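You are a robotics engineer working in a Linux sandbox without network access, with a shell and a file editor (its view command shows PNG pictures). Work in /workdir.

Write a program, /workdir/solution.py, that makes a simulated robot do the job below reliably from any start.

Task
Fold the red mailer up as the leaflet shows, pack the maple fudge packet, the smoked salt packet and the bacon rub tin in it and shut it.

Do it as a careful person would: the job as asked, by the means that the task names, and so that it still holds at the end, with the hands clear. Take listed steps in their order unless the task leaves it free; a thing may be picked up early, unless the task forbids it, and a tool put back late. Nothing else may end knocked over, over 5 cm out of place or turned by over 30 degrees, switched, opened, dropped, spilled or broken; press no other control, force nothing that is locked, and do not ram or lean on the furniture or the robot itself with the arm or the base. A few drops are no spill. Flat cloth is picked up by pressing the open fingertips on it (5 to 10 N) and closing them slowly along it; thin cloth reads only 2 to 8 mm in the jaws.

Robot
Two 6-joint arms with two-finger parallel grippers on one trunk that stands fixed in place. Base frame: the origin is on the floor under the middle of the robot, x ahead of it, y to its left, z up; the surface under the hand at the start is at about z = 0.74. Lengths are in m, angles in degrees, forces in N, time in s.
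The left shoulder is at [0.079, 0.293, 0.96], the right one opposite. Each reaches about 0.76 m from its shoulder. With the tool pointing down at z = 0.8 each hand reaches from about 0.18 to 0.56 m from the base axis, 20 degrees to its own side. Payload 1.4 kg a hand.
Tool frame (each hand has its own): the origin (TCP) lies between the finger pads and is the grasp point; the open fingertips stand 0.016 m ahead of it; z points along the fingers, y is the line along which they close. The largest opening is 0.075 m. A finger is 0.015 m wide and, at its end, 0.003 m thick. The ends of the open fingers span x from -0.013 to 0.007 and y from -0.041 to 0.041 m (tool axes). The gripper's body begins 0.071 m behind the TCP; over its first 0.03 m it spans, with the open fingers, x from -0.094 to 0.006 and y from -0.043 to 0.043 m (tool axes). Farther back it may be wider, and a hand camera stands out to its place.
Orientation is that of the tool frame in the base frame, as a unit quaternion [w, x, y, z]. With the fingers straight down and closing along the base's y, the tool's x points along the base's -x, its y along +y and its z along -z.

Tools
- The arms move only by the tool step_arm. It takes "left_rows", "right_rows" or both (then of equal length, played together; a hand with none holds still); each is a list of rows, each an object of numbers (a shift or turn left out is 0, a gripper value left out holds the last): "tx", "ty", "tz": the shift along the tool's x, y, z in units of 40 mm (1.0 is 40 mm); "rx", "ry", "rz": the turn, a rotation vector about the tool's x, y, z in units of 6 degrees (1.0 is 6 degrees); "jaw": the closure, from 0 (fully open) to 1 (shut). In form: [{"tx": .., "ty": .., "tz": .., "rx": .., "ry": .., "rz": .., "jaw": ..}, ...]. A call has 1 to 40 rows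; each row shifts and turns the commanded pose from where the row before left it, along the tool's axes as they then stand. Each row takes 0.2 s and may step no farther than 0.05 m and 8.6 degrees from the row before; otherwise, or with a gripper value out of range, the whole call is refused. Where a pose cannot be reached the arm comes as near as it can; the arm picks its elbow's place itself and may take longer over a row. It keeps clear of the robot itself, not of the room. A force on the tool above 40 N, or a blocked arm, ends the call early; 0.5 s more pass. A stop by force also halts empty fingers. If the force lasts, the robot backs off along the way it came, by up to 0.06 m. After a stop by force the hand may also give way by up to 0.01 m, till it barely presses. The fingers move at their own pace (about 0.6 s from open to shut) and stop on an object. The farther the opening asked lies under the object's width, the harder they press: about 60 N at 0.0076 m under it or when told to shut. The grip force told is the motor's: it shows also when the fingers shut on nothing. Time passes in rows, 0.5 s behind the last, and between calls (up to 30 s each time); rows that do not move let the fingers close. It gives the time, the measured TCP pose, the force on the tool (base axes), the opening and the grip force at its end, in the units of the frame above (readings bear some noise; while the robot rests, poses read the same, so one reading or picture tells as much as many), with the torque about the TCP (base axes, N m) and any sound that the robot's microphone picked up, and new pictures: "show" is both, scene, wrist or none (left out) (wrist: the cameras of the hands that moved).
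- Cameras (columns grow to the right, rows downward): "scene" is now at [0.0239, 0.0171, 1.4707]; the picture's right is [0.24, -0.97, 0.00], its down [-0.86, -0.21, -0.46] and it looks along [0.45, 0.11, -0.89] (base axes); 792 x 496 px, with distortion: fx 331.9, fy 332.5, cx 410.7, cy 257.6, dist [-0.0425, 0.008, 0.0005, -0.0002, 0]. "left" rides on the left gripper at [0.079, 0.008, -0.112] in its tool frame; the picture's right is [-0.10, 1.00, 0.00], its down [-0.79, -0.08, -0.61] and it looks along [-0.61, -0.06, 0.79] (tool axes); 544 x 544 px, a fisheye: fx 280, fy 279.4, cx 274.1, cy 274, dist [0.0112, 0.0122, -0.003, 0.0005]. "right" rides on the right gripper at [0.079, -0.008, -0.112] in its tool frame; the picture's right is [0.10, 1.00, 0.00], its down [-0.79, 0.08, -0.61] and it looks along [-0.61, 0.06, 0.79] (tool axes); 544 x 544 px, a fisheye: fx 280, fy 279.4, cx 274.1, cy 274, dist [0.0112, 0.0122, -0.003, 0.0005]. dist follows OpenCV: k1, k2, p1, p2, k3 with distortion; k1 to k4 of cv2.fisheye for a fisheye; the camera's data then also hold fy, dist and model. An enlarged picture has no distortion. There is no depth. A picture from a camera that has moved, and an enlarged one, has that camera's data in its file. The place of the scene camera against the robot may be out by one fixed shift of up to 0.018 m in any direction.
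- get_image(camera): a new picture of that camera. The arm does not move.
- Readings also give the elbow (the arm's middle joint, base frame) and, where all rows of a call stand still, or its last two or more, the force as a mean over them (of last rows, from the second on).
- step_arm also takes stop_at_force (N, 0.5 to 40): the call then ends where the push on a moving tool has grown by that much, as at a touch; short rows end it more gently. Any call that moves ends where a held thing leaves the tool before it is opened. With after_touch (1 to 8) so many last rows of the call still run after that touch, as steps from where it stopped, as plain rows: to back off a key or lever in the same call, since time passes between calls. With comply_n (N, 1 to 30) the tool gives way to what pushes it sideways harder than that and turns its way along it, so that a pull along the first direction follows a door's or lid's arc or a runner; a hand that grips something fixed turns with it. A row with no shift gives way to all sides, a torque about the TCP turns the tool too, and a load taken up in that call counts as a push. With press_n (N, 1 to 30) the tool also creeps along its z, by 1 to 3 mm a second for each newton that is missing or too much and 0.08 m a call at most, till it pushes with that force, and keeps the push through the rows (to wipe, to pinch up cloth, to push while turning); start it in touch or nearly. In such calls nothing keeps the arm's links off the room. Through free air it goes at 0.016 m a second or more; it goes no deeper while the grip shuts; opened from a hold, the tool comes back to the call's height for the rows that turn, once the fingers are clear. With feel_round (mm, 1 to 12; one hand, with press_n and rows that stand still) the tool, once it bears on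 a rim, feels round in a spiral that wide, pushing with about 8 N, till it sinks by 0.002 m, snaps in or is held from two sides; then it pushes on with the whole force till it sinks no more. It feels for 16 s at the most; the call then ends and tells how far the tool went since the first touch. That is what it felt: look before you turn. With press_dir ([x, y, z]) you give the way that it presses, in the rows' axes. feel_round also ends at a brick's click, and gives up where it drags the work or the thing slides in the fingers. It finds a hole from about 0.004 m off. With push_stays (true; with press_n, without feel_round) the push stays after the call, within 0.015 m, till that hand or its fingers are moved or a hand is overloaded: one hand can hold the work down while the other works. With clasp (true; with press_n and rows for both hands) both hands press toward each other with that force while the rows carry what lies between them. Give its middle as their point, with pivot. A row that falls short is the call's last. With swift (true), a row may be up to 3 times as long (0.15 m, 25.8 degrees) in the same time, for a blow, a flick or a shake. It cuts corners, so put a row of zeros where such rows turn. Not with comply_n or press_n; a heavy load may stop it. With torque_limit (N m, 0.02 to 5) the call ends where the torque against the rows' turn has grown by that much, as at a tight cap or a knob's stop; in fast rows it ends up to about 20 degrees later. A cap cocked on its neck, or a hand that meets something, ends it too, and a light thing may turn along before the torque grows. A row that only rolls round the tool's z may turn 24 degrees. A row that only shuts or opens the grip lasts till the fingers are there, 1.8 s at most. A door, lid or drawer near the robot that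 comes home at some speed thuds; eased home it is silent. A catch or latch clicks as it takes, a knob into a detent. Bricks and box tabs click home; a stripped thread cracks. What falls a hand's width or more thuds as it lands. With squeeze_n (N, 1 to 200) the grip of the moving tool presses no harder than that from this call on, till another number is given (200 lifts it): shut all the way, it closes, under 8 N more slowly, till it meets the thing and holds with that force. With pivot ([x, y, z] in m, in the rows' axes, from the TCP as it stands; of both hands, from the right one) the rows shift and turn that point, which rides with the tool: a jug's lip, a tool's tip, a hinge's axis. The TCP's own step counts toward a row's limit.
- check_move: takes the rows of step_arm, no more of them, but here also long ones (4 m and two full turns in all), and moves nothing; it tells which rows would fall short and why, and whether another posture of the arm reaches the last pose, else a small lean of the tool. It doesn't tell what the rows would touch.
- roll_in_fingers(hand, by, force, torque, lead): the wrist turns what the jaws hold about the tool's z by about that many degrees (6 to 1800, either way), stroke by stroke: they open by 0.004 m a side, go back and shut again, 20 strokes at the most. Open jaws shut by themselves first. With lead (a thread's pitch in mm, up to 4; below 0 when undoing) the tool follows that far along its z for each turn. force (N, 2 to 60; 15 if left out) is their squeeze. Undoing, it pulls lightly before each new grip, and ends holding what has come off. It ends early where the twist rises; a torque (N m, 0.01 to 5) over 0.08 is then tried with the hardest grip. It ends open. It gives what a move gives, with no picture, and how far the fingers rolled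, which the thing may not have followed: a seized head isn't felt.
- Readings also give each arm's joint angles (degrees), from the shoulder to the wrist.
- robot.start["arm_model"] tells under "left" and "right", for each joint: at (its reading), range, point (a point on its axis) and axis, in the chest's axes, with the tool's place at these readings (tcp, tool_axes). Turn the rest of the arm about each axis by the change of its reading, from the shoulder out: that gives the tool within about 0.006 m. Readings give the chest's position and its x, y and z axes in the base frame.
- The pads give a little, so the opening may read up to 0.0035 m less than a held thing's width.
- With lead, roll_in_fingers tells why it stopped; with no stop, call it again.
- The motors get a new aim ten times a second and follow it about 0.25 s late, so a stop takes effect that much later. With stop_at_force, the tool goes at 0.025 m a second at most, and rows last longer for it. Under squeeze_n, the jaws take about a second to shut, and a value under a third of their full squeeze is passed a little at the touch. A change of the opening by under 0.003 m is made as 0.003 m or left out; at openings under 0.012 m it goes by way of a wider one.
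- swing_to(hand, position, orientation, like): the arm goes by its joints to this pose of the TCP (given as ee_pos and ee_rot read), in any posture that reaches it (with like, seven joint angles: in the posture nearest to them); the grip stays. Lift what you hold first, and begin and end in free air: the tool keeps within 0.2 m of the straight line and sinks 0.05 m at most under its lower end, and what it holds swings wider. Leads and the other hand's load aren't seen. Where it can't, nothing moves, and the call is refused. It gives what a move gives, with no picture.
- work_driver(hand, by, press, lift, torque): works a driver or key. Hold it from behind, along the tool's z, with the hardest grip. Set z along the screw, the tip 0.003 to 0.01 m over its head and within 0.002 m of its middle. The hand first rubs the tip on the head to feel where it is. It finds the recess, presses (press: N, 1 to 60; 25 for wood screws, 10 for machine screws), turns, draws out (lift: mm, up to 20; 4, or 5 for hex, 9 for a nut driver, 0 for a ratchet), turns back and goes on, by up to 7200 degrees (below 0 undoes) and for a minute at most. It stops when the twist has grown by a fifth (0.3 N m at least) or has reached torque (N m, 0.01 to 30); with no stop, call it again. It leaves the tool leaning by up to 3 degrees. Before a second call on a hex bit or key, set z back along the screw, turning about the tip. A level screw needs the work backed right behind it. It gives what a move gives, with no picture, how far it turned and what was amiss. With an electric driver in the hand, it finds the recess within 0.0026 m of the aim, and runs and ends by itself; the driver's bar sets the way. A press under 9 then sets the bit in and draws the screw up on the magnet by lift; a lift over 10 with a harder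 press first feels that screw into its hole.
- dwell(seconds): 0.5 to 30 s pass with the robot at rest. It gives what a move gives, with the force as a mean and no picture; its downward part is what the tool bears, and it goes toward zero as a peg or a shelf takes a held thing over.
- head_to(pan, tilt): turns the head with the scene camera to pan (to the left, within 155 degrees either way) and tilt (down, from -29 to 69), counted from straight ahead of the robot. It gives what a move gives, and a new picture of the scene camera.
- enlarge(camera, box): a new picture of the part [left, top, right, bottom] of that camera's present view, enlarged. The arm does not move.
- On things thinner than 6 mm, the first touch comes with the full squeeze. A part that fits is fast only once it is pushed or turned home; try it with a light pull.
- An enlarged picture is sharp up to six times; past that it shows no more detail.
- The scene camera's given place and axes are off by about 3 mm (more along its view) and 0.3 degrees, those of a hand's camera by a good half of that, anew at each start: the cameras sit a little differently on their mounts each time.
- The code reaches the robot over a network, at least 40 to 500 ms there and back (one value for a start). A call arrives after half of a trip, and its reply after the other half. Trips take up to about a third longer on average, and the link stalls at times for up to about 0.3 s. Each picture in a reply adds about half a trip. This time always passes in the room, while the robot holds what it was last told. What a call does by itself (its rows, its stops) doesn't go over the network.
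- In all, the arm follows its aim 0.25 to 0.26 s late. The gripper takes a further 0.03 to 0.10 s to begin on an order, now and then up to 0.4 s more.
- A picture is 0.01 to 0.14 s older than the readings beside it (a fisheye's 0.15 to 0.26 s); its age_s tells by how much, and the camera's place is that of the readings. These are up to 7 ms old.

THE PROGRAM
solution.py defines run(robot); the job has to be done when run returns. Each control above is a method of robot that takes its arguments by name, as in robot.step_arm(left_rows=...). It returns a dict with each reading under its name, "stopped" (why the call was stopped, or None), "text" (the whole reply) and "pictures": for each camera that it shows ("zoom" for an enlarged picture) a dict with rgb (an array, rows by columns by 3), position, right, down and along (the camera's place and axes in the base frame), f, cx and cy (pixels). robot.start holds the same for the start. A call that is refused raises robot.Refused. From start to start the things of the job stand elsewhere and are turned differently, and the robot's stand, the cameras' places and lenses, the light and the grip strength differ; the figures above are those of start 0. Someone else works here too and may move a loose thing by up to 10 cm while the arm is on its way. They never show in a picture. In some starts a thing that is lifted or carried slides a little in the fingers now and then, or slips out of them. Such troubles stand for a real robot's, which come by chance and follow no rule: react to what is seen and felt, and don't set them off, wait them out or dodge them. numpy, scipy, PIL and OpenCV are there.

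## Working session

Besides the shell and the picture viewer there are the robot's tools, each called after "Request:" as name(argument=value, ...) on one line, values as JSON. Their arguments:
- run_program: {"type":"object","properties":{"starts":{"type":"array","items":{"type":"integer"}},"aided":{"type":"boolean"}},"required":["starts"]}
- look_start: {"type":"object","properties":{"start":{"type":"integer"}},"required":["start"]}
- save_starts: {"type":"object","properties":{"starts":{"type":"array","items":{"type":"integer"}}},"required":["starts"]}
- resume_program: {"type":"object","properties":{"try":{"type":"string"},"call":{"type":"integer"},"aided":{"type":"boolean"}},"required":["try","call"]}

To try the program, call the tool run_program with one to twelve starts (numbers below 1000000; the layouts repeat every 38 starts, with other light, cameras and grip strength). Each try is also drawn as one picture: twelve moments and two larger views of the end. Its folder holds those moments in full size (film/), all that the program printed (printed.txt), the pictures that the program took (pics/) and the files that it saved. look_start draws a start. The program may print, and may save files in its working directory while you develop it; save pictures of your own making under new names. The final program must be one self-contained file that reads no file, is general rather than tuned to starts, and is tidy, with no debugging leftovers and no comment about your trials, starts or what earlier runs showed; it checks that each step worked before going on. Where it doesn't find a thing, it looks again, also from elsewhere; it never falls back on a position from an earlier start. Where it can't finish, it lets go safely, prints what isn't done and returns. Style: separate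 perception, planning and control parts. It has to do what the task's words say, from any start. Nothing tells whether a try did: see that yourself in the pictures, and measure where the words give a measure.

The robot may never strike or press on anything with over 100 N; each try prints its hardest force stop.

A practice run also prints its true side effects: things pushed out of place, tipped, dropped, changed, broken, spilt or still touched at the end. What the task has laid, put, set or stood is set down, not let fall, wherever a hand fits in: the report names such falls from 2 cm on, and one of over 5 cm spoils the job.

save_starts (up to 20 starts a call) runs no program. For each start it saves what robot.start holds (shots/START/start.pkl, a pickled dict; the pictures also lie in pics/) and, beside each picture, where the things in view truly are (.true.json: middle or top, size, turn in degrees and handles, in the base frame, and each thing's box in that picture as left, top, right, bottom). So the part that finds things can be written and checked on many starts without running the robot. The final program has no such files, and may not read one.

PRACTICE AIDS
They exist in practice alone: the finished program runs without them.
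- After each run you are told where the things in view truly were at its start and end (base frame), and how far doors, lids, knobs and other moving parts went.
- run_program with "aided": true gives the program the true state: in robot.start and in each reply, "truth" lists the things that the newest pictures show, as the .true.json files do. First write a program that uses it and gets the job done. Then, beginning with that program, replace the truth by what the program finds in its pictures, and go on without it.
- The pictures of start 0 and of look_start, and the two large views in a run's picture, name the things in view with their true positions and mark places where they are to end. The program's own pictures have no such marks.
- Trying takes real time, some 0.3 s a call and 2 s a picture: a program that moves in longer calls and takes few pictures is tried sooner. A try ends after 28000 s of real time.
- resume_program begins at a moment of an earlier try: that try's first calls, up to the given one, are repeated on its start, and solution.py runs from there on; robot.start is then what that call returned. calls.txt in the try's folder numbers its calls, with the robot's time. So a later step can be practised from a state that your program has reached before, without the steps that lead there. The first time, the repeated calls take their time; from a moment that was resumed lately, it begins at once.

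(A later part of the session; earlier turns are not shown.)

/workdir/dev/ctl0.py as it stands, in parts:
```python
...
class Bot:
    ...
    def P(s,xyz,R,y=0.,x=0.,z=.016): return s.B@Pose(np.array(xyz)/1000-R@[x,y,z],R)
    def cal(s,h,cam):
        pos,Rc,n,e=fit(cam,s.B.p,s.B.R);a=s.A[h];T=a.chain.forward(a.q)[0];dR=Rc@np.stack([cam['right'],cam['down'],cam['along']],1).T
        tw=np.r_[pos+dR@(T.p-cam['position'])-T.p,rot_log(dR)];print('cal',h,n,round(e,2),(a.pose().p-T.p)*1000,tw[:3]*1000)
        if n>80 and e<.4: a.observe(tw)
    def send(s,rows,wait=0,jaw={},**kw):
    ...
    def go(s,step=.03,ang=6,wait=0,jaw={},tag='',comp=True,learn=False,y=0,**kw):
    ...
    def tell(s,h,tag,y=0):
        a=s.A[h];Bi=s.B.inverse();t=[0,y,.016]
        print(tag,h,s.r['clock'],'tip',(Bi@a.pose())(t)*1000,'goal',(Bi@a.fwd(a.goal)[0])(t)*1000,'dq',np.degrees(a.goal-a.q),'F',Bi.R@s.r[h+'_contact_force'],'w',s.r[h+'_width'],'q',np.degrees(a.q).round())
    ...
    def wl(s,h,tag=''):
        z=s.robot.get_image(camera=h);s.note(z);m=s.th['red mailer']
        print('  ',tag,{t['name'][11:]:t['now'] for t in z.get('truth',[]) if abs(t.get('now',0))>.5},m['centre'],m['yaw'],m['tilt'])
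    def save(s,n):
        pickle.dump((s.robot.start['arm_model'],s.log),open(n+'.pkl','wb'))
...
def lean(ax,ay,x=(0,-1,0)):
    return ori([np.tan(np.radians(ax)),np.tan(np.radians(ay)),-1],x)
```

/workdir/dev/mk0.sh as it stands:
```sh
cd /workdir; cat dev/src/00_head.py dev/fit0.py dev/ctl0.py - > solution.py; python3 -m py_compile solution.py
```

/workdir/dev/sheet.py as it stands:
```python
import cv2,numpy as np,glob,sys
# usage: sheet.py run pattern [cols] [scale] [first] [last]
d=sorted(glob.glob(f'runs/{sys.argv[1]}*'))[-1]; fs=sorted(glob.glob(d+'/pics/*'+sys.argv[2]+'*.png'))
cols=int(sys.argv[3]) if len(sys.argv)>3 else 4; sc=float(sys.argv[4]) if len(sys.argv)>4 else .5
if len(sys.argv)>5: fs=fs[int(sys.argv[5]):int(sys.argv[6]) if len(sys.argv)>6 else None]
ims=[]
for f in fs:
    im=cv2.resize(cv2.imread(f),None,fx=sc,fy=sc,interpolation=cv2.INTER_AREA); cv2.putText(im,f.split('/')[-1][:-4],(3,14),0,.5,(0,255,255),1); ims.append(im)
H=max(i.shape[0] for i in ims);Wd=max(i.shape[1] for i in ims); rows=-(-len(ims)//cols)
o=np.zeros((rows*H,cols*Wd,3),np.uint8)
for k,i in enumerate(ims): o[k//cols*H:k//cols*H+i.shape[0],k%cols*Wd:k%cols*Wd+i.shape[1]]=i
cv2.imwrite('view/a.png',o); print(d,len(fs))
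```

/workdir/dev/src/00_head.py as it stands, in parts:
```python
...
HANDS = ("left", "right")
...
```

Request:
run_program(starts=[17], aided=true)

```text
start 17: the program ran to its end; ended at 63 s after 23 calls; force stops 0; side effects: gift box is still touched; picture: runs/010_start17/film.png
truly, at the start (base frame, m): red mailer middle [0.456, 0.002, 0.741], turned -93.0 degrees; maple fudge packet middle [0.568, 0.217, 0.749], turned 133.0 degrees; red mailer inside top [0.46, 0.002, 0.743], turned -93.0 degrees; smoked salt packet middle [0.448, 0.338, 0.749], turned -59.0 degrees; bacon rub tin middle [0.681, -0.278, 0.749], turned 152.0 degrees; red mailer right front ear middle [0.364, -0.114, 0.741], turned to -0.0 degrees (shut 90.0, open 0.0); red mailer left front ear middle [0.375, 0.126, 0.741], turned to -0.0 degrees (shut 90.0, open 0.0); red mailer left inner wall middle [0.465, 0.201, 0.741], turned to 0.0 degrees (shut 90.0, open 0.0); red mailer left wall top middle [0.464, 0.167, 0.741], turned to 0.0 degrees (shut 90.0, open 0.0); red mailer front wall middle [0.369, 0.006, 0.741], turned to 0.0 degrees (shut 90.0, open 0.0); red mailer right outer wall middle [0.45, -0.128, 0.741], turned to -0.0 degrees (shut 90.0, open 0.0); red mailer right wall top middle [0.449, -0.163, 0.741], turned to 0.0 degrees (shut 90.0, open 0.0); red mailer left outer wall middle [0.462, 0.132, 0.741], turned to -0.0 degrees (shut 90.0, open 0.0); red mailer right inner wall middle [0.447, -0.197, 0.741], turned to 0.0 degrees (shut 90.0, open 0.0); red mailer right back ear middle [0.537, -0.122, 0.741], turned to 0.0 degrees (shut 90.0, open 0.0); red mailer left back ear middle [0.548, 0.118, 0.741], turned to 0.0 degrees (shut 90.0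, open 0.0)
truly, at the end (base frame, m): red mailer middle [0.458, 0.002, 0.741], turned -92.0 degrees; maple fudge packet middle [0.568, 0.217, 0.749], turned 133.0 degrees; red mailer inside top [0.462, 0.002, 0.743], turned -92.0 degrees; smoked salt packet middle [0.448, 0.338, 0.749], turned -59.0 degrees; bacon rub tin middle [0.681, -0.278, 0.749], turned 152.0 degrees; red mailer left outer wall middle [0.462, 0.132, 0.742], turned to 0.1 degrees (shut 90.0, open 0.0); red mailer front wall middle [0.37, 0.005, 0.742], turned to 0.6 degrees (shut 90.0, open 0.0); red mailer left front ear middle [0.375, 0.125, 0.742], turned to 0.1 degrees (shut 90.0, open 0.0); red mailer right front ear middle [0.367, -0.115, 0.742], turned to 0.0 degrees (shut 90.0, open 0.0); red mailer left wall top middle [0.463, 0.167, 0.742], turned to -0.0 degrees (shut 90.0, open 0.0); red mailer right outer wall middle [0.453, -0.128, 0.742], turned to 0.0 degrees (shut 90.0, open 0.0); red mailer left back ear middle [0.548, 0.119, 0.742], turned to 0.0 degrees (shut 90.0, open 0.0); red mailer left inner wall middle [0.464, 0.201, 0.742], turned to -0.0 degrees (shut 90.0, open 0.0); red mailer back wall middle [0.546, -0.001, 0.742], turned to 0.0 degrees (shut 90.0, open 0.0); red mailer right wall top middle [0.452, -0.163, 0.742], turned to -0.0 degrees (shut 90.0, open 0.0); red mailer right inner wall middle [0.451, -0.197, 0.742], turned to -0.0 degrees (shut 90.0, open 0.0)
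truly, parts that move: red mailer right front ear turns from 90 (shut) to 0 (open) degrees: -0 at the start, -0 to -0 on the way, 0 at the end; red mailer left front ear turns from 90 (shut) to 0 (open) degrees: -0 at the start, -0 to 0.1 on the way, 0.1 at the end; red mailer left inner wall turns from 90 (shut) to 0 (open) degrees: 0 at the start, 0 to 0 on the way, -0 at the end; red mailer left wall top turns from 90 (shut) to 0 (open) degrees: 0 at the start, 0 to 0 on the way, -0 at the end; red mailer front wall turns from 90 (shut) to 0 (open) degrees: 0 at the start, 0 to 0.6 on the way, 0.6 at the end; red mailer right outer wall turns from 90 (shut) to 0 (open) degrees: -0 at the start, -0 to 0.1 on the way, 0 at the end; red mailer right wall top turns from 90 (shut) to 0 (open) degrees: 0 at the start, 0 to 0 on the way, -0 at the end; red mailer left outer wall turns from 90 (shut) to 0 (open) degrees: -0 at the start, -0 to 0.1 on the way, 0.1 at the end
cal left 285 0.15 [0. 0. 0.] [2.  6.4 1.1]
cal right 287 0.14 [0. 0. 0.] [ 1.1  7.7 -1. ]
cal left 260 0.15 [ 4.5 10.  -0.6] [ 1.3  8.3 -1.1]
cal right 217 0.17 [ 2.6 14.3  5.3] [-2.9 12.4  1.3]
near left 6.8 tip [-104.8  -20.1   -7.4] goal [-103.8  -20.    -7.5] dq [ 0.  -0.1  0.2 -0.3 -0.3 -0.1] F [-1.2  1.   3. ] w 0.0 q [19. 51. 86. 33. 62. 17.]
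near right 6.8 tip [  56.9 -128.3    6.7] goal [  55. -125.    8.] dq [-0.3  0.  -0.5 -0.1  0.   0.3] F [-0.3 -1.1  3.8] w 0.0749 q [ 49.  39. 105.  28. 105. -38.]
cal left 207 0.15 [ 1.1  8.  -1.2] [ 1.1  8.9 -0.9]
cal right 169 0.21 [-1.3 12.6  3.3] [-3.5 13.6  1.6]
hold left 8.8 tip [-75.2 -24.8  -1.4] goal [-70. -20.   3.] dq [-0.  -0.1 -0.4 -0.8 -1.4  0.1] F [-2.3  3.  19.1] w 0.0 q [19. 53. 87. 32. 63. 17.]
push right 10.8 tip [  54.7 -114.8   -0.2] goal [  55. -119.    0.] dq [ 0.6 -0.2  0.3  0.4  0.4  0.8] F [ 4.1 -8.3  5.9] w 0.0749 q [ 47.  41. 104.  26. 104. -40.]
    {} [0.457, 0.002, 0.741] -92.0 0
lift right 12.7 tip [ 44.9 -85.5  32.3] goal [  55.  -110.2   31. ] dq [ 1.  -0.3  0.2  5.4 -1.4  1.3] F [-0.8 -2.5 -2.9] w 0.0749 q [ 46.  38. 101.  27. 106. -41.]
    {'front wall': 0.6} [0.458, 0.002, 0.741] -92.0 0
lift right 14.4 tip [ 53.8 -88.   38.6] goal [ 55.  -88.6  38.3] dq [-0.1  0.1 -0.1  0.4 -0.2 -0.2] F [ 5.  -6.1  1. ] w 0.0749 q [ 45.  39.  96.  35. 104. -42.]
    {'front wall': 0.6} [0.458, 0.002, 0.741] -92.0 0
lift right 16.8 tip [ 54.6 -57.5  50. ] goal [ 55.  -56.5  50. ] dq [-0.2  0.2 -0.4  0.4 -0.2 -0.4] F [ 5.2 -5.9  1.5] w 0.0749 q [ 42.  42.  89.  39. 103. -45.]
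    {'front wall': 0.6} [0.458, 0.002, 0.741] -92.0 0
back right 19.5 tip [  57.1 -105.3   12.8] goal [  55.  -104.8   12.9] dq [ 0.1  0.3 -0.6  0.3 -0.1  0.2] F [0.5 0.5 3.4] w 0.0749 q [ 46.  40. 102.  29. 104. -41.]
    {'front wall': 0.6} [0.458, 0.002, 0.741] -92.0 0
    {'front wall': 0.6} [0.458, 0.002, 0.741] -92.0 0
lift right 28.8 tip [ 55.6 -31.9  43.3] goal [ 55.  -31.5  43.3] dq [-0.1  0.3 -0.6  0.4 -0.3 -0.2] F [ 6.1 -7.8  0.6] w 0.0749 q [ 39.  46.  83.  40. 103. -47.]
    {'front wall': 0.6} [0.458, 0.002, 0.741] -92.0 0
back right 31.9 tip [ 56.7 -98.8  24.9] goal [ 55.  -99.8  25. ] dq [ 0.3 -0.1  0.2 -0.3  0.1  0.3] F [0.5 1.3 1.8] w 0.0749 q [ 45.  39.  99.  32. 104. -41.]
    {'front wall': 0.6} [0.458, 0.002, 0.741] -92.0 0
    {'front wall': 0.6} [0.458, 0.002, 0.741] -92.0 0
    {'front wall': 0.6} [0.458, 0.002, 0.741] -92.0 0
```

```bash
cd /workdir; python3 dev/sheet.py 010 right 4 .7 3 11
```

```text
runs/010_start17 8
```

View /workdir/view/a.png

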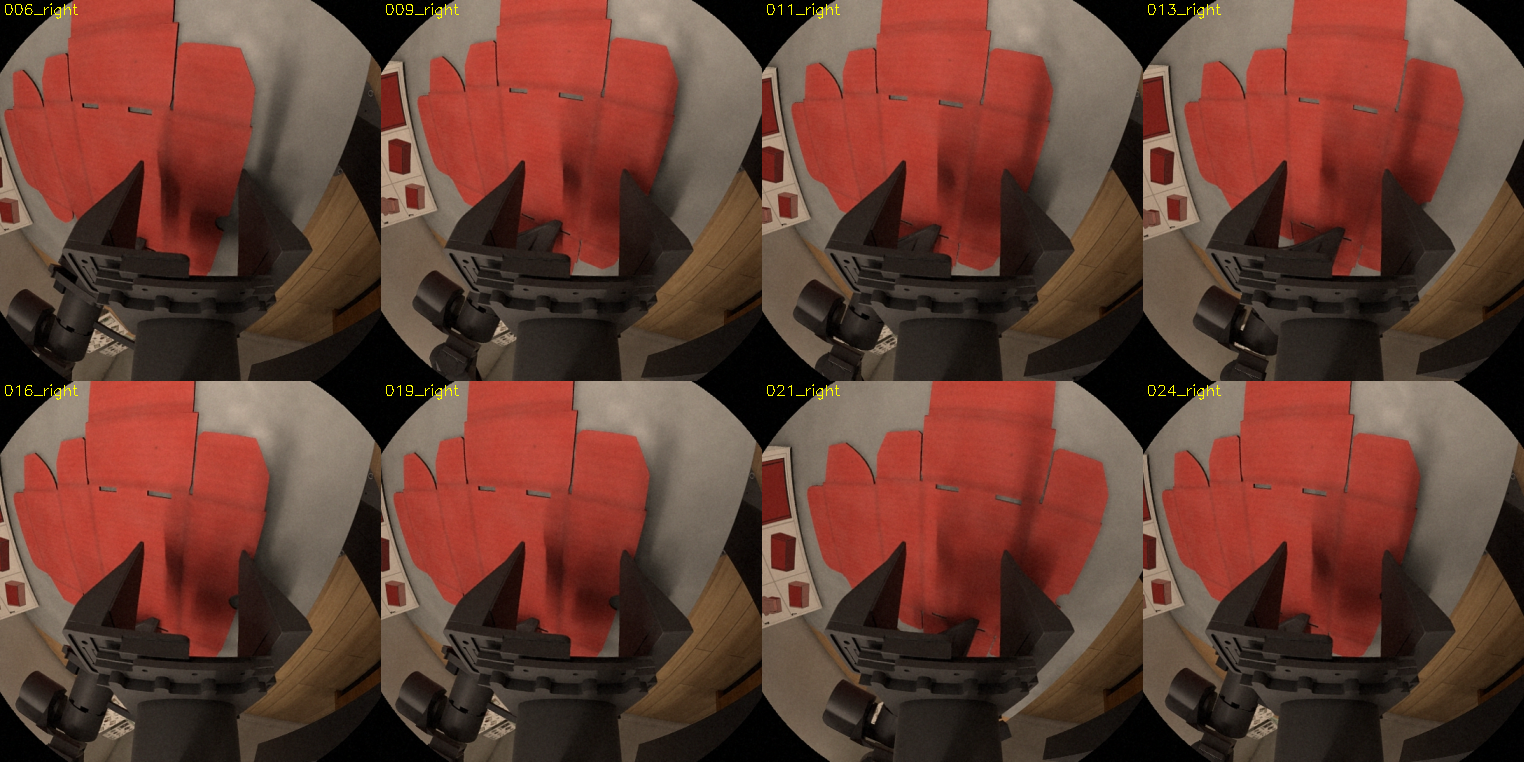

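```bash
cd /workdir; cat >> dev/ctl0.py <<'E'
import os
def variant(): return int(os.getcwd().split('start')[-1].split('_')[0])//38
E
sh dev/mk0.sh <<'E'
def run(robot):
    b=Bot(robot);P=b.P;print(os.getcwd())
    for h in HANDS: b.cal(h,robot.start['pictures'][h])
    RL=lean(35,-10);RR=lean(0,[4,20,45,62][variant()],(1,0,0));y=.039;X=55
    b.go(left=P((-60,0,70),RL),right=P((X,-130,50),RR,y),jaw={'left':1},wait=2,learn=True,show='wrist')
    for h in HANDS: b.cal(h,b.r['pictures'][h])
    b.go(left=P((-40,0,12),RL),right=P((X,-125,8),RR,y),wait=2,step=.01,learn=True,show='wrist',y=y)
    for h in HANDS: b.cal(h,b.r['pictures'][h])
    b.go(left=(P((-40,0,3),RL),(5,0,-22)),step=.004,wait=1)
    def arc(a,r,N):
        a=np.radians(a);d=np.array([0,-np.cos(a),np.sin(a)]);return (P(d*r+[X,-56.5,0],RR,y),-d*N)
    for k in range(4):
        b.go(right=[(P((X,-124,0),RR,y),(0,0,-4)),(P((X,-119,0),RR,y),(0,5,-3))],step=.003,wait=1,tag='push',y=y);b.wl('right')
        b.go(right=[arc(a,62,5) for a in((3,6) if k==0 else (6,12))],step=.008,tag='lift',y=y);b.wl('right')
        b.send({'right':[{}]});b.tell('right','wait',y);b.wl('right')
        b.go(right=P((X,-130,10),RR,y),step=.008);b.wl('right','off')
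    b.save('s')
E
```

```text
(no output)
```

Request:
run_program(starts=[17,55,93,131], aided=true)

```text
start 17: the program ran to its end; ended at 30 s after 35 calls; force stops 0; side effects: gift box is still touched; picture: runs/011_start17/film.png
truly, at the start (base frame, m): red mailer middle [0.456, 0.002, 0.741], turned -93.0 degrees; maple fudge packet middle [0.568, 0.217, 0.749], turned 133.0 degrees; red mailer inside top [0.46, 0.002, 0.743], turned -93.0 degrees; smoked salt packet middle [0.448, 0.338, 0.749], turned -59.0 degrees; bacon rub tin middle [0.681, -0.278, 0.749], turned 152.0 degrees; red mailer right front ear middle [0.364, -0.114, 0.741], turned to -0.0 degrees (shut 90.0, open 0.0); red mailer left front ear middle [0.375, 0.126, 0.741], turned to -0.0 degrees (shut 90.0, open 0.0); red mailer left inner wall middle [0.465, 0.201, 0.741], turned to 0.0 degrees (shut 90.0, open 0.0); red mailer left wall top middle [0.464, 0.167, 0.741], turned to 0.0 degrees (shut 90.0, open 0.0); red mailer front wall middle [0.369, 0.006, 0.741], turned to 0.0 degrees (shut 90.0, open 0.0); red mailer right outer wall middle [0.45, -0.128, 0.741], turned to -0.0 degrees (shut 90.0, open 0.0); red mailer right wall top middle [0.449, -0.163, 0.741], turned to 0.0 degrees (shut 90.0, open 0.0); red mailer left outer wall middle [0.462, 0.132, 0.741], turned to -0.0 degrees (shut 90.0, open 0.0); red mailer right inner wall middle [0.447, -0.197, 0.741], turned to 0.0 degrees (shut 90.0, open 0.0); red mailer right back ear middle [0.537, -0.122, 0.741], turned to 0.0 degrees (shut 90.0, open 0.0); red mailer left back ear middle [0.548, 0.118, 0.741], turned to 0.0 degrees (shut 90.0, open 0.0)
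truly, at the end (base frame, m): red mailer middle [0.457, 0.001, 0.741], turned -92.0 degrees; maple fudge packet middle [0.568, 0.217, 0.749], turned 133.0 degrees; red mailer inside top [0.461, 0.001, 0.743], turned -92.0 degrees; bacon rub tin middle [0.681, -0.278, 0.749], turned 152.0 degrees; red mailer front wall middle [0.369, 0.005, 0.742], turned to 0.5 degrees (shut 90.0, open 0.0); red mailer right front ear middle [0.365, -0.115, 0.742], turned to 0.0 degrees (shut 90.0, open 0.0); red mailer left outer wall middle [0.462, 0.131, 0.742], turned to 0.5 degrees (shut 90.0, open 0.0); red mailer back wall middle [0.545, -0.002, 0.741], turned to 0.0 degrees (shut 90.0, open 0.0); red mailer left front ear middle [0.375, 0.125, 0.742], turned to 0.0 degrees (shut 90.0, open 0.0); red mailer left back ear middle [0.548, 0.118, 0.742], turned to 0.0 degrees (shut 90.0, open 0.0); red mailer left wall top middle [0.464, 0.166, 0.742], turned to -0.0 degrees (shut 90.0, open 0.0); red mailer right outer wall middle [0.451, -0.128, 0.742], turned to 0.0 degrees (shut 90.0, open 0.0); red mailer right wall top middle [0.45, -0.163, 0.742], turned to -0.0 degrees (shut 90.0, open 0.0); red mailer left inner wall middle [0.465, 0.2, 0.742], turned to -0.0 degrees (shut 90.0, open 0.0); red mailer right inner wall middle [0.449, -0.198, 0.742], turned to -0.0 degrees (shut 90.0, open 0.0); red mailer lid middle [0.631, -0.006, 0.742], turned to -0.0 degrees (shut 90.0, open 0.0)
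truly, parts that move: red mailer right front ear turns from 90 (shut) to 0 (open) degrees: -0 at the start, -0 to -0 on the way, 0 at the end; red mailer left front ear turns from 90 (shut) to 0 (open) degrees: -0 at the start, -0 to -0 on the way, 0 at the end; red mailer left inner wall turns from 90 (shut) to 0 (open) degrees: 0 at the start, 0 to 0 on the way, -0 at the end; red mailer left wall top turns from 90 (shut) to 0 (open) degrees: 0 at the start, 0 to 0 on the way, -0 at the end; red mailer front wall turns from 90 (shut) to 0 (open) degrees: 0 at the start, 0 to 5.3 on the way, 0.5 at the end; red mailer right outer wall turns from 90 (shut) to 0 (open) degrees: -0 at the start, -0 to -0 on the way, 0 at the end; red mailer right wall top turns from 90 (shut) to 0 (open) degrees: 0 at the start, 0 to 0 on the way, -0 at the end; red mailer left outer wall turns from 90 (shut) to 0 (open) degrees: -0 at the start, -0 to 0.5 on the way, 0.5 at the end
 -5.4 -4.2] w 0.0749 q [ 42.  49.  88.  45.  91. -43.]
    {} [0.456, 0.002, 0.741] -93.0 0
wait right 13.0 tip [  52.9 -115.8    0.6] goal [  55.  -118.2    6.5] dq [ 0.3 -0.7 -0.   1.3  0.8  0.4] F [-0.1 -5.3 -4.3] w 0.0749 q [ 42.  49.  88.  45.  91. -43.]
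    {} [0.456, 0.002, 0.741] -93.0 0
   off {'front wall': 1.2} [0.456, 0.002, 0.741] -93.0 0
push right 16.3 tip [  54.8 -116.2   -0.6] goal [  55. -119.    0.] dq [ 0.4  0.1 -0.2  0.7  0.4  0.6] F [  5.9 -10.3   3.6] w 0.0749 q [ 42.  48.  88.  44.  91. -43.]
    {'front wall': 1.2} [0.456, 0.002, 0.741] -93.0 0
lift right 17.4 tip [  54.4 -115.4    4. ] goal [  55.  -117.1   12.9] dq [ 0.3 -1.1 -0.2  1.5  0.5  0.5] F [-0.4 -5.1 -6.4] w 0.0749 q [ 42.  48.  87.  46.  91. -43.]
    {'front wall': 4.8} [0.457, 0.002, 0.741] -92.0 0
wait right 18.4 tip [  54.5 -115.4    4.8] goal [  55.  -117.1   12.9] dq [ 0.3 -1.  -0.2  1.4  0.5  0.5] F [-0.4 -4.8 -6. ] w 0.0749 q [ 42.  48.  87.  46.  91. -43.]
    {'front wall': 5.3} [0.457, 0.002, 0.741] -92.0 0
   off {'front wall': 0.9} [0.457, 0.002, 0.741] -92.0 0
push right 21.6 tip [  54.4 -116.3   -0.5] goal [  55. -119.    0.] dq [ 0.5 -0.3  0.4  0.1  0.8  0.8] F [ 6.4 -9.9  4.6] w 0.0749 q [ 42.  49.  88.  45.  91. -43.]
    {'front wall': 0.9} [0.457, 0.002, 0.741] -92.0 0
lift right 22.8 tip [  54.2 -115.6    3.9] goal [  55.  -117.1   12.9] dq [ 0.3 -0.9 -0.6  1.9  0.8  0.7] F [-0.1 -4.5 -5.4] w 0.0749 q [ 42.  48.  88.  45.  91. -43.]
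    {'front wall': 4.3} [0.457, 0.002, 0.741] -92.0 0
wait right 23.7 tip [  54.3 -115.5    4.1] goal [  55.  -117.1   12.9] dq [ 0.4 -0.9 -0.5  1.9  0.8  0.7] F [-0.4 -4.1 -5.2] w 0.0749 q [ 42.  48.  87.  45.  91. -44.]
    {'front wall': 4.5} [0.457, 0.002, 0.741] -92.0 0
   off {'front wall': 0.7} [0.457, 0.002, 0.741] -92.0 0
push right 26.9 tip [  54.2 -115.7   -1. ] goal [  55. -119.    0.] dq [ 0.5 -0.3  0.4  0.2  0.5  0.5] F [ 4.1 -9.7  4.5] w 0.0749 q [ 42.  49.  88.  45.  91. -43.]
    {'front wall': 0.6} [0.457, 0.002, 0.741] -92.0 0
lift right 28.0 tip [  54.1 -115.1    4.9] goal [  55.  -117.1   12.9] dq [ 0.3 -0.6 -0.7  2.1  0.5  0.4] F [-0.5 -5.5 -4.5] w 0.0749 q [ 42.  48.  88.  45.  91. -43.]
    {'front wall': 5.1} [0.457, 0.001, 0.741] -92.0 0
wait right 29.0 tip [  54.2 -115.     5.1] goal [  55.  -117.1   12.9] dq [ 0.3 -0.6 -0.7  2.   0.5  0.4] F [-0.9 -4.8 -5.5] w 0.0749 q [ 42.  48.  88.  45.  91. -43.]
    {'front wall': 5.2} [0.457, 0.001, 0.741] -92.0 0
   off {} [0.457, 0.001, 0.741] -92.0 0

start 55: the program ran to its end; ended at 37 s after 35 calls; force stops 0; side effects: gift box is still touched; picture: runs/011_start55/film.png
truly, at the start (base frame, m): red mailer middle [0.456, 0.002, 0.741], turned -93.0 degrees; maple fudge packet middle [0.568, 0.217, 0.749], turned 133.0 degrees; red mailer inside top [0.46, 0.002, 0.743], turned -93.0 degrees; smoked salt packet middle [0.449, 0.338, 0.749], turned -59.0 degrees; bacon rub tin middle [0.681, -0.279, 0.749], turned 152.0 degrees; red mailer right front ear middle [0.364, -0.114, 0.741], turned to -0.0 degrees (shut 90.0, open 0.0); red mailer front wall middle [0.369, 0.006, 0.741], turned to 0.0 degrees (shut 90.0, open 0.0); red mailer right outer wall middle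 [0.45, -0.128, 0.741], turned to -0.0 degrees (shut 90.0, open 0.0); red mailer right wall top middle [0.449, -0.163, 0.741], turned to 0.0 degrees (shut 90.0, open 0.0); copper coil middle [0.379, 0.619, 0.757], turned -90.0 degrees; red mailer right inner wall middle [0.447, -0.197, 0.741], turned to 0.0 degrees (shut 90.0, open 0.0); coil rest middle [0.379, 0.619, 0.747], turned -90.0 degrees; red mailer right back ear middle [0.537, -0.122, 0.741], turned to 0.0 degrees (shut 90.0, open 0.0); red mailer left front ear middle [0.375, 0.126, 0.741], turned to -0.0 degrees (shut 90.0, open 0.0); red mailer back wall middle [0.544, -0.002, 0.741], turned to -0.0 degrees (shut 90.0, open 0.0); red mailer left outer wall middle [0.462, 0.132, 0.741], turned to -0.0 degrees (shut 90.0, open 0.0)
truly, at the end (base frame, m): red mailer middle [0.457, 0.001, 0.741], turned -92.0 degrees; maple fudge packet middle [0.568, 0.217, 0.749], turned 133.0 degrees; red mailer inside top [0.461, 0.001, 0.743], turned -92.0 degrees; bacon rub tin middle [0.681, -0.279, 0.749], turned 152.0 degrees; red mailer front wall middle [0.37, 0.004, 0.742], turned to 0.4 degrees (shut 90.0, open 0.0); red mailer right front ear middle [0.366, -0.116, 0.742], turned to 0.0 degrees (shut 90.0, open 0.0); red mailer left outer wall middle [0.462, 0.131, 0.742], turned to 0.5 degrees (shut 90.0, open 0.0); red mailer back wall middle [0.545, -0.003, 0.742], turned to 0.0 degrees (shut 90.0, open 0.0); red mailer left front ear middle [0.375, 0.124, 0.742], turned to 0.0 degrees (shut 90.0, open 0.0); red mailer left back ear middle [0.549, 0.117, 0.742], turned to 0.0 degrees (shut 90.0, open 0.0); red mailer left wall top middle [0.464, 0.166, 0.742], turned to -0.0 degrees (shut 90.0, open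 0.0); red mailer right outer wall middle [0.452, -0.129, 0.742], turned to 0.1 degrees (shut 90.0, open 0.0); red mailer left inner wall middle [0.465, 0.2, 0.742], turned to -0.0 degrees (shut 90.0, open 0.0); red mailer right wall top middle [0.451, -0.164, 0.742], turned to -0.0 degrees (shut 90.0, open 0.0); red mailer right inner wall middle [0.449, -0.198, 0.742], turned to -0.0 degrees (shut 90.0, open 0.0); red mailer lid middle [0.632, -0.006, 0.742], turned to -0.0 degrees (shut 90.0, open 0.0)
truly, parts that move: red mailer right front ear turns from 90 (shut) to 0 (open) degrees: -0 at the start, -0 to -0 on the way, 0 at the end; red mailer front wall turns from 90 (shut) to 0 (open) degrees: 0 at the start, 0 to 7.2 on the way, 0.4 at the end; red mailer right outer wall turns from 90 (shut) to 0 (open) degrees: -0 at the start, -0 to 0.1 on the way, 0.1 at the end; red mailer right wall top turns from 90 (shut) to 0 (open) degrees: 0 at the start, 0 to 0 on the way, -0 at the end; red mailer right inner wall turns from 90 (shut) to 0 (open) degrees: 0 at the start, 0 to 0 on the way, -0 at the end; red mailer right back ear turns from 90 (shut) to 0 (open) degrees: 0 at the start, 0 to 0 on the way, 0 at the end; red mailer left front ear turns from 90 (shut) to 0 (open) degrees: -0 at the start, -0 to -0 on the way, 0 at the end; red mailer back wall turns from 90 (shut) to 0 (open) degrees: -0 at the start, -0 to -0 on the way, 0 at the end
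 -93.0 0
lift right 13.9 tip [  54.2 -117.1    0.9] goal [  55.  -118.2    6.5] dq [ 0.4 -0.7 -0.2  1.2  0.9  0.4] F [ 0.7 -5.3 -5. ] w 0.075 q [ 47.  40. 104.  27. 103. -40.]
    {'front wall': 2.0} [0.456, 0.002, 0.741] -93.0 0
wait right 15.2 tip [  54.3 -117.3    1.8] goal [  55.  -118.2    6.5] dq [ 0.4 -0.6 -0.2  1.   0.9  0.4] F [ 0.  -4.2 -6.1] w 0.075 q [ 47.  40. 104.  27. 103. -40.]
    {'front wall': 2.3} [0.456, 0.002, 0.741] -93.0 0
   off {'front wall': 1.1} [0.456, 0.002, 0.741] -93.0 0
push right 19.2 tip [  54.9 -117.3   -1.2] goal [  55. -119.    0.] dq [ 0.5 -0.1 -0.   0.4  0.8  0.4] F [ 5.2 -8.3  4.1] w 0.075 q [ 47.  40. 105.  26. 104. -40.]
    {'front wall': 1.0} [0.457, 0.001, 0.741] -93.0 0
lift right 20.7 tip [  54.5 -116.7    6.2] goal [  55.  -117.1   12.9] dq [ 0.3 -1.  -0.1  1.1  0.8  0.2] F [-0.  -5.3 -6.1] w 0.075 q [ 47.  39. 104.  28. 103. -40.]
    {'front wall': 7.0} [0.457, 0.001, 0.741] -92.0 0
wait right 22.0 tip [  54.6 -116.7    6.4] goal [  55.  -117.1   12.9] dq [ 0.3 -0.9 -0.1  1.   0.8  0.2] F [-0.8 -4.1 -6.6] w 0.075 q [ 47.  39. 104.  28. 103. -40.]
    {'front wall': 7.2} [0.457, 0.001, 0.741] -92.0 0
   off {} [0.457, 0.001, 0.741] -92.0 0
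push right 25.9 tip [  56.2 -117.1   -1.1] goal [  55. -119.    0.] dq [ 0.5 -0.1 -0.1  0.4  0.6  0.5] F [ 4.5 -7.2  3.7] w 0.075 q [ 47.  40. 105.  26. 104. -40.]
    {} [0.457, 0.001, 0.741] -92.0 0
lift right 27.4 tip [  55.4 -114.1    7.5] goal [  55.  -117.1   12.9] dq [ 0.5 -0.7 -0.2  1.3  0.3  0.5] F [-1.6 -2.2 -5.6] w 0.075 q [ 47.  39. 104.  28. 104. -40.]
    {} [0.457, 0.001, 0.741] -92.0 0
wait right 28.7 tip [ 47.2 -97.7  19.5] goal [  55.  -117.1   12.9] dq [ 0.9  0.2  1.1  2.4 -1.   1. ] F [-1.3 -0.4 -2.8] w 0.075 q [ 46.  38. 103.  27. 105. -40.]
    {} [0.457, 0.001, 0.741] -92.0 0
   off {} [0.457, 0.001, 0.741] -92.0 0
push right 32.7 tip [  54.1 -116.3   -1.1] goal [  55. -119.    0.] dq [ 0.5 -0.2  0.1  0.6  0.6  0.3] F [ 3.6 -8.6  3.6] w 0.075 q [ 47.  40. 104.  26. 104. -39.]
    {} [0.457, 0.001, 0.741] -92.0 0
lift right 34.2 tip [  54.2 -116.     6.2] goal [  55.  -117.1   12.9] dq [ 0.3 -0.8 -0.3  1.5  0.5  0.2] F [-1.4 -4.1 -5.7] w 0.075 q [ 47.  39. 104.  28. 104. -40.]
    {} [0.457, 0.001, 0.741] -92.0 0
wait right 35.5 tip [ 47.4 -99.1  19.1] goal [  55.  -117.1   12.9] dq [ 0.7  0.2  0.9  2.4 -1.2  0.8] F [-1.7 -1.  -2.9] w 0.075 q [ 46.  38. 103.  27. 105. -40.]
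    {} [0.457, 0.001, 0.741] -92.0 0
   off {} [0.457, 0.001, 0.741] -92.0 0

start 93: the program ran to its end; ended at 44 s after 35 calls; force stops 1, the hardest at 40 N; side effects: gift box is still touched; picture: runs/011_start93/film.png
truly, at the start (base frame, m): red mailer middle [0.456, 0.002, 0.741], turned -93.0 degrees; maple fudge packet middle [0.568, 0.217, 0.749], turned 133.0 degrees; red mailer inside top [0.46, 0.002, 0.743], turned -93.0 degrees; smoked salt packet middle [0.448, 0.338, 0.749], turned -59.0 degrees; bacon rub tin middle [0.681, -0.278, 0.749], turned 152.0 degrees; red mailer right front ear middle [0.364, -0.114, 0.741], turned to -0.0 degrees (shut 90.0, open 0.0); red mailer front wall middle [0.369, 0.006, 0.741], turned to 0.0 degrees (shut 90.0, open 0.0); red mailer right outer wall middle [0.45, -0.128, 0.741], turned to -0.0 degrees (shut 90.0, open 0.0); red mailer left front ear middle [0.375, 0.126, 0.741], turned to -0.0 degrees (shut 90.0, open 0.0); red mailer right wall top middle [0.449, -0.163, 0.741], turned to 0.0 degrees (shut 90.0, open 0.0); red mailer right inner wall middle [0.447, -0.197, 0.741], turned to 0.0 degrees (shut 90.0, open 0.0); red mailer left inner wall middle [0.465, 0.201, 0.741], turned to 0.0 degrees (shut 90.0, open 0.0); red mailer left wall top middle [0.464, 0.167, 0.741], turned to 0.0 degrees (shut 90.0, open 0.0); red mailer left outer wall middle [0.462, 0.132, 0.741], turned to -0.0 degrees (shut 90.0, open 0.0); red mailer right back ear middle [0.537, -0.122, 0.741], turned to 0.0 degrees (shut 90.0, open 0.0); red mailer back wall middle [0.544, -0.002, 0.741], turned to -0.0 degrees (shut 90.0, open 0.0)
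truly, at the end (base frame, m): red mailer middle [0.461, 0.001, 0.741], turned -90.0 degrees; maple fudge packet middle [0.568, 0.217, 0.749], turned 133.0 degrees; red mailer inside top [0.465, 0.001, 0.743], turned -90.0 degrees; bacon rub tin middle [0.681, -0.278, 0.749], turned 152.0 degrees; red mailer front wall middle [0.373, 0.001, 0.742], turned to 0.0 degrees (shut 90.0, open 0.0); red mailer left outer wall middle [0.461, 0.131, 0.742], turned to 0.0 degrees (shut 90.0, open 0.0); red mailer right front ear middle [0.374, -0.119, 0.742], turned to 0.0 degrees (shut 90.0, open 0.0); red mailer back wall middle [0.549, 0.0, 0.741], turned to -0.0 degrees (shut 90.0, open 0.0); red mailer left front ear middle [0.375, 0.121, 0.742], turned to 0.0 degrees (shut 90.0, open 0.0); red mailer left back ear middle [0.548, 0.12, 0.742], turned to 0.0 degrees (shut 90.0, open 0.0); red mailer left wall top middle [0.462, 0.166, 0.742], turned to -0.0 degrees (shut 90.0, open 0.0); red mailer left inner wall middle [0.462, 0.2, 0.742], turned to -0.0 degrees (shut 90.0, open 0.0); red mailer right outer wall middle [0.46, -0.129, 0.742], turned to 0.0 degrees (shut 90.0, open 0.0); red mailer right wall top middle [0.46, -0.164, 0.742], turned to -0.0 degrees (shut 90.0, open 0.0); red mailer lid middle [0.635, 0.0, 0.741], turned to 0.0 degrees (shut 90.0, open 0.0); red mailer left lid wing middle [0.636, 0.11, 0.742], turned to 0.0 degrees (shut 90.0, open 0.0)
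truly, parts that move: red mailer right front ear turns from 90 (shut) to 0 (open) degrees: -0 at the start, -0 to -0 on the way, 0 at the end; red mailer front wall turns from 90 (shut) to 0 (open) degrees: 0 at the start, 0 to 0 on the way, 0 at the end; red mailer right outer wall turns from 90 (shut) to 0 (open) degrees: -0 at the start, -0 to -0 on the way, 0 at the end; red mailer left front ear turns from 90 (shut) to 0 (open) degrees: -0 at the start, -0 to -0 on the way, 0 at the end; red mailer right wall top turns from 90 (shut) to 0 (open) degrees: 0 at the start, 0 to 0 on the way, -0 at the end; red mailer right inner wall turns from 90 (shut) to 0 (open) degrees: 0 at the start, 0 to 0 on the way, -0 at the end; red mailer left inner wall turns from 90 (shut) to 0 (open) degrees: 0 at the start, 0 to 0 on the way, -0 at the end; red mailer left wall top turns from 90 (shut) to 0 (open) degrees: 0 at the start, 0 to 0 on the way, -0 at the end
.7] dq [0. 0. 0. 0. 0. 0.] F [ 1.4 -0.1 -1. ] w 0.0749 q [ 58.  37. 122.  -2. 126. -37.]
    {} [0.456, 0.002, 0.741] -93.0 0
lift right 15.2 tip [  53.2 -106.2   13. ] goal [  55.  -118.2    6.5] dq [ 0.9 -0.2  1.5  0.1 -1.6  0. ] F [-1.6  0.  -4.5] w 0.0749 q [ 56.  37. 120.  -0. 128. -37.]
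    {} [0.458, 0.002, 0.741] -92.0 0
wait right 16.9 tip [  52.7 -105.6   14.3] goal [  55.  -118.2    6.5] dq [ 0.9 -0.   1.4  0.2 -1.6  0.1] F [-2.4  0.1 -3.2] w 0.0749 q [ 56.  37. 120.  -1. 128. -37.]
    {} [0.458, 0.002, 0.741] -92.0 0
   off {} [0.458, 0.002, 0.741] -92.0 0
push right 21.7 tip [  54.3 -122.3    1. ] goal [  55. -119.   -0.] dq [-0.3  0.2  0.7 -1.9  0.5  0.1] F [ 3.9 -7.6  7. ] w 0.0749 q [ 57.  38. 121.   0. 126. -37.]
    {} [0.458, 0.002, 0.741] -92.0 0
lift right 23.6 tip [  46.2 -106.6   18.1] goal [  55.  -117.1   12.9] dq [0.8 0.1 0.9 1.9 0.4 0.5] F [ 1.  -1.1 -3.5] w 0.0749 q [ 56.  35. 120.  -1. 126. -38.]
    {} [0.46, 0.001, 0.741] -91.0 0
wait right 25.2 tip [  46.7 -106.7   18.1] goal [  55.  -117.1   12.9] dq [0.8 0.1 0.9 1.7 0.3 0.5] F [-0.4 -0.3 -3.4] w 0.0749 q [ 56.  35. 120.  -1. 126. -38.]
    {} [0.46, 0.001, 0.741] -91.0 0
   off {} [0.46, 0.001, 0.741] -91.0 0
push right 30.0 tip [  56.6 -126.4    0.9] goal [  55. -119.   -0.] dq [-0.7  0.6 -0.1 -2.   0.6  0.5] F [  3.5 -10.5   7.2] w 0.0749 q [ 58.  37. 121.   0. 126. -38.]
    {} [0.46, 0.001, 0.741] -91.0 0
lift right 31.8 tip [  45.1 -106.5   18.2] goal [  55.  -117.1   12.9] dq [0.8 0.  1.2 1.6 0.6 0.6] F [-0.3 -0.9 -4.2] w 0.0749 q [ 56.  35. 120.  -1. 126. -38.]
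    {} [0.46, 0.001, 0.741] -91.0 0
wait right 33.5 tip [  46.7 -107.5   17.7] goal [  55.  -117.1   12.9] dq [ 0.8 -0.1  1.5  0.7  0.4  0.3] F [-0.8 -0.4 -3.9] w 0.0749 q [ 56.  36. 120.   0. 126. -38.]
    {} [0.46, 0.001, 0.741] -91.0 0
   off {} [0.46, 0.001, 0.741] -91.0 0
push right 38.3 tip [  55.8 -125.8    1. ] goal [  55. -119.   -0.] dq [-0.6  0.3  0.6 -3.   0.7  0.3] F [  3.4 -14.3  16.4] w 0.0749 q [ 58.  37. 121.   1. 126. -37.]
    {} [0.46, 0.001, 0.741] -91.0 0
lift right 40.1 tip [  46.3 -107.7   17.6] goal [  55.  -117.1   12.9] dq [0.8 0.1 0.9 1.6 0.5 0.3] F [ 0.2 -1.6 -3.8] w 0.0749 q [ 56.  35. 120.  -1. 126. -38.]
    {} [0.461, 0.001, 0.741] -90.0 0
wait right 41.8 tip [  47.  -107.7   17.7] goal [  55.  -117.1   12.9] dq [0.7 0.1 1.  1.4 0.3 0.3] F [-0.3 -1.8 -4.5] w 0.0749 q [ 56.  35. 120.  -1. 126. -38.]
    {} [0.461, 0.001, 0.741] -90.0 0
   off {} [0.461, 0.001, 0.741] -90.0 0

start 131: the program ran to its end; ended at 37 s after 35 calls; force stops 0; side effects: gift box is still touched; picture: runs/011_start131/film.png
truly, at the start (base frame, m): red mailer middle [0.456, 0.002, 0.741], turned -93.0 degrees; maple fudge packet middle [0.568, 0.217, 0.749], turned 133.0 degrees; red mailer inside top [0.46, 0.002, 0.743], turned -93.0 degrees; smoked salt packet middle [0.449, 0.338, 0.749], turned -59.0 degrees; bacon rub tin middle [0.681, -0.279, 0.749], turned 152.0 degrees; red mailer left front ear middle [0.375, 0.126, 0.741], turned to -0.0 degrees (shut 90.0, open 0.0); red mailer right front ear middle [0.364, -0.114, 0.741], turned to -0.0 degrees (shut 90.0, open 0.0); red mailer left wall top middle [0.464, 0.167, 0.741], turned to 0.0 degrees (shut 90.0, open 0.0); red mailer left outer wall middle [0.462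, 0.132, 0.741], turned to -0.0 degrees (shut 90.0, open 0.0); red mailer left inner wall middle [0.466, 0.201, 0.741], turned to 0.0 degrees (shut 90.0, open 0.0); red mailer front wall middle [0.369, 0.006, 0.741], turned to 0.0 degrees (shut 90.0, open 0.0); red mailer right outer wall middle [0.45, -0.128, 0.741], turned to -0.0 degrees (shut 90.0, open 0.0); red mailer right wall top middle [0.449, -0.163, 0.741], turned to 0.0 degrees (shut 90.0, open 0.0); red mailer right inner wall middle [0.447, -0.197, 0.741], turned to 0.0 degrees (shut 90.0, open 0.0); red mailer left back ear middle [0.548, 0.118, 0.741], turned to 0.0 degrees (shut 90.0, open 0.0); red mailer right back ear middle [0.537, -0.122, 0.741], turned to 0.0 degrees (shut 90.0, open 0.0)
truly, at the end (base frame, m): red mailer middle [0.456, 0.001, 0.741], turned -93.0 degrees; maple fudge packet middle [0.568, 0.217, 0.749], turned 133.0 degrees; red mailer inside top [0.46, 0.001, 0.743], turned -93.0 degrees; bacon rub tin middle [0.681, -0.279, 0.749], turned 152.0 degrees; red mailer left outer wall middle [0.462, 0.131, 0.742], turned to 0.0 degrees (shut 90.0, open 0.0); red mailer front wall middle [0.369, 0.005, 0.742], turned to 0.2 degrees (shut 90.0, open 0.0); red mailer back wall middle [0.545, -0.003, 0.741], turned to 0.0 degrees (shut 90.0, open 0.0); red mailer left front ear middle [0.375, 0.125, 0.742], turned to 0.0 degrees (shut 90.0, open 0.0); red mailer left back ear middle [0.548, 0.117, 0.742], turned to 0.0 degrees (shut 90.0, open 0.0); red mailer left wall top middle [0.464, 0.166, 0.742], turned to -0.0 degrees (shut 90.0, open 0.0); red mailer left inner wall middle [0.465, 0.2, 0.742], turned to -0.0 degrees (shut 90.0, open 0.0); red mailer right front ear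 middle [0.365, -0.115, 0.742], turned to -0.0 degrees (shut 90.0, open 0.0); red mailer right outer wall middle [0.451, -0.129, 0.742], turned to 0.0 degrees (shut 90.0, open 0.0); red mailer lid middle [0.631, -0.007, 0.742], turned to -0.0 degrees (shut 90.0, open 0.0); red mailer left lid wing middle [0.636, 0.103, 0.741], turned to 0.0 degrees (shut 90.0, open 0.0); red mailer right back ear middle [0.538, -0.123, 0.742], turned to 0.0 degrees (shut 90.0, open 0.0)
truly, parts that move: red mailer left front ear turns from 90 (shut) to 0 (open) degrees: -0 at the start, -0 to -0 on the way, 0 at the end; red mailer right front ear turns from 90 (shut) to 0 (open) degrees: -0 at the start, -0 to -0 on the way, -0 at the end; red mailer left wall top turns from 90 (shut) to 0 (open) degrees: 0 at the start, 0 to 0 on the way, -0 at the end; red mailer left outer wall turns from 90 (shut) to 0 (open) degrees: -0 at the start, -0 to -0 on the way, 0 at the end; red mailer left inner wall turns from 90 (shut) to 0 (open) degrees: 0 at the start, 0 to 0 on the way, -0 at the end; red mailer front wall turns from 90 (shut) to 0 (open) degrees: 0 at the start, 0 to 0.3 on the way, 0.2 at the end; red mailer right outer wall turns from 90 (shut) to 0 (open) degrees: -0 at the start, -0 to -0 on the way, 0 at the end; red mailer right wall top turns from 90 (shut) to 0 (open) degrees: 0 at the start, 0 to 0 on the way, -0 at the end
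 [ 64.  43. 128. -26. 141. -41.]
    {} [0.456, 0.002, 0.741] -93.0 0
lift right 14.3 tip [  46.4 -110.4   10.4] goal [  55.  -118.2    6.5] dq [0.8 0.2 0.7 1.9 1.  0.6] F [-2.1  0.5 -4.2] w 0.0749 q [ 62.  41. 128. -25. 142. -41.]
    {} [0.456, 0.002, 0.741] -93.0 0
wait right 15.8 tip [  47.  -110.    10.7] goal [  55.  -118.2    6.5] dq [0.9 0.3 0.7 1.7 1.  0.7] F [-4.   1.4 -4.2] w 0.0749 q [ 62.  41. 128. -25. 142. -41.]
    {} [0.456, 0.002, 0.741] -93.0 0
   off {} [0.456, 0.002, 0.741] -93.0 0
push right 18.9 tip [  57.9 -118.9   13.4] goal [  55. -119.   -0.] dq [-0.2  2.5 -0.6 -1.8 -2.2 -2.2] F [-3.1  8.1 -7.8] w 0.0749 q [ 64.  40. 129. -22. 145. -38.]
    {} [0.456, 0.002, 0.741] -93.0 0
lift right 20.6 tip [  54.8 -126.6   45.7] goal [  55.  -117.1   12.9] dq [-2.   6.9 -2.  -4.5 -2.8 -2.3] F [-3.1  3.  -3.7] w 0.0749 q [ 65.  33. 131. -18. 146. -38.]
    {} [0.456, 0.001, 0.741] -93.0 0
wait right 22.1 tip [  58.  -127.7   44.4] goal [  55.  -117.1   12.9] dq [-2.   6.9 -2.  -5.7 -2.8 -2.3] F [-3.1  2.6 -3. ] w 0.0749 q [ 65.  33. 131. -16. 146. -38.]
    {} [0.456, 0.001, 0.741] -93.0 0
   off {} [0.456, 0.001, 0.741] -93.0 0
push right 25.2 tip [  63.6 -149.8   34.5] goal [  55. -119.   -0.] dq [ -5.1   8.9  -3.1 -12.2  -4.5  -7.5] F [ 0.  -0.3  2.2] w 0.0749 q [ 68.  34. 132. -12. 148. -33.]
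    {} [0.456, 0.001, 0.741] -93.0 0
lift right 26.9 tip [  60.2 -148.1   55. ] goal [  55.  -117.1   12.9] dq [ -5.4  10.3  -3.1 -12.   -5.   -7.3] F [-2.3 -0.  -2.9] w 0.0749 q [ 68.  30. 132. -10. 148. -33.]
    {} [0.456, 0.001, 0.741] -93.0 0
wait right 28.4 tip [  63.6 -149.2   54.1] goal [  55.  -117.1   12.9] dq [ -5.4  10.2  -3.1 -13.1  -5.   -7.2] F [-2.1  1.1 -2.2] w 0.0749 q [ 68.  30. 132.  -9. 148. -33.]
    {} [0.456, 0.001, 0.741] -93.0 0
   off {} [0.456, 0.001, 0.741] -93.0 0
push right 31.7 tip [  70.3 -169.9   45.2] goal [  55. -119.   -0.] dq [ -8.5  12.   -3.8 -20.6  -6.7 -12.9] F [ 1.  -0.6  3.2] w 0.0749 q [ 72.  31. 133.  -4. 150. -27.]
    {} [0.456, 0.001, 0.741] -93.0 0
lift right 33.4 tip [  72.3 -169.5   64.6] goal [  55.  -117.1   12.9] dq [ -8.8  13.3  -3.8 -21.7  -7.4 -12.6] F [-0.5  1.4 -4.2] w 0.0749 q [ 72.  27. 133.  -0. 150. -28.]
    {} [0.456, 0.001, 0.741] -93.0 0
wait right 34.9 tip [  73.6 -170.1   64.6] goal [  55.  -117.1   12.9] dq [ -8.9  13.3  -3.7 -22.3  -7.4 -12.7] F [-1.1  1.2 -3.1] w 0.0749 q [ 72.  27. 133.   0. 150. -28.]
    {} [0.456, 0.001, 0.741] -93.0 0
   off {} [0.456, 0.001, 0.741] -93.0 0
```

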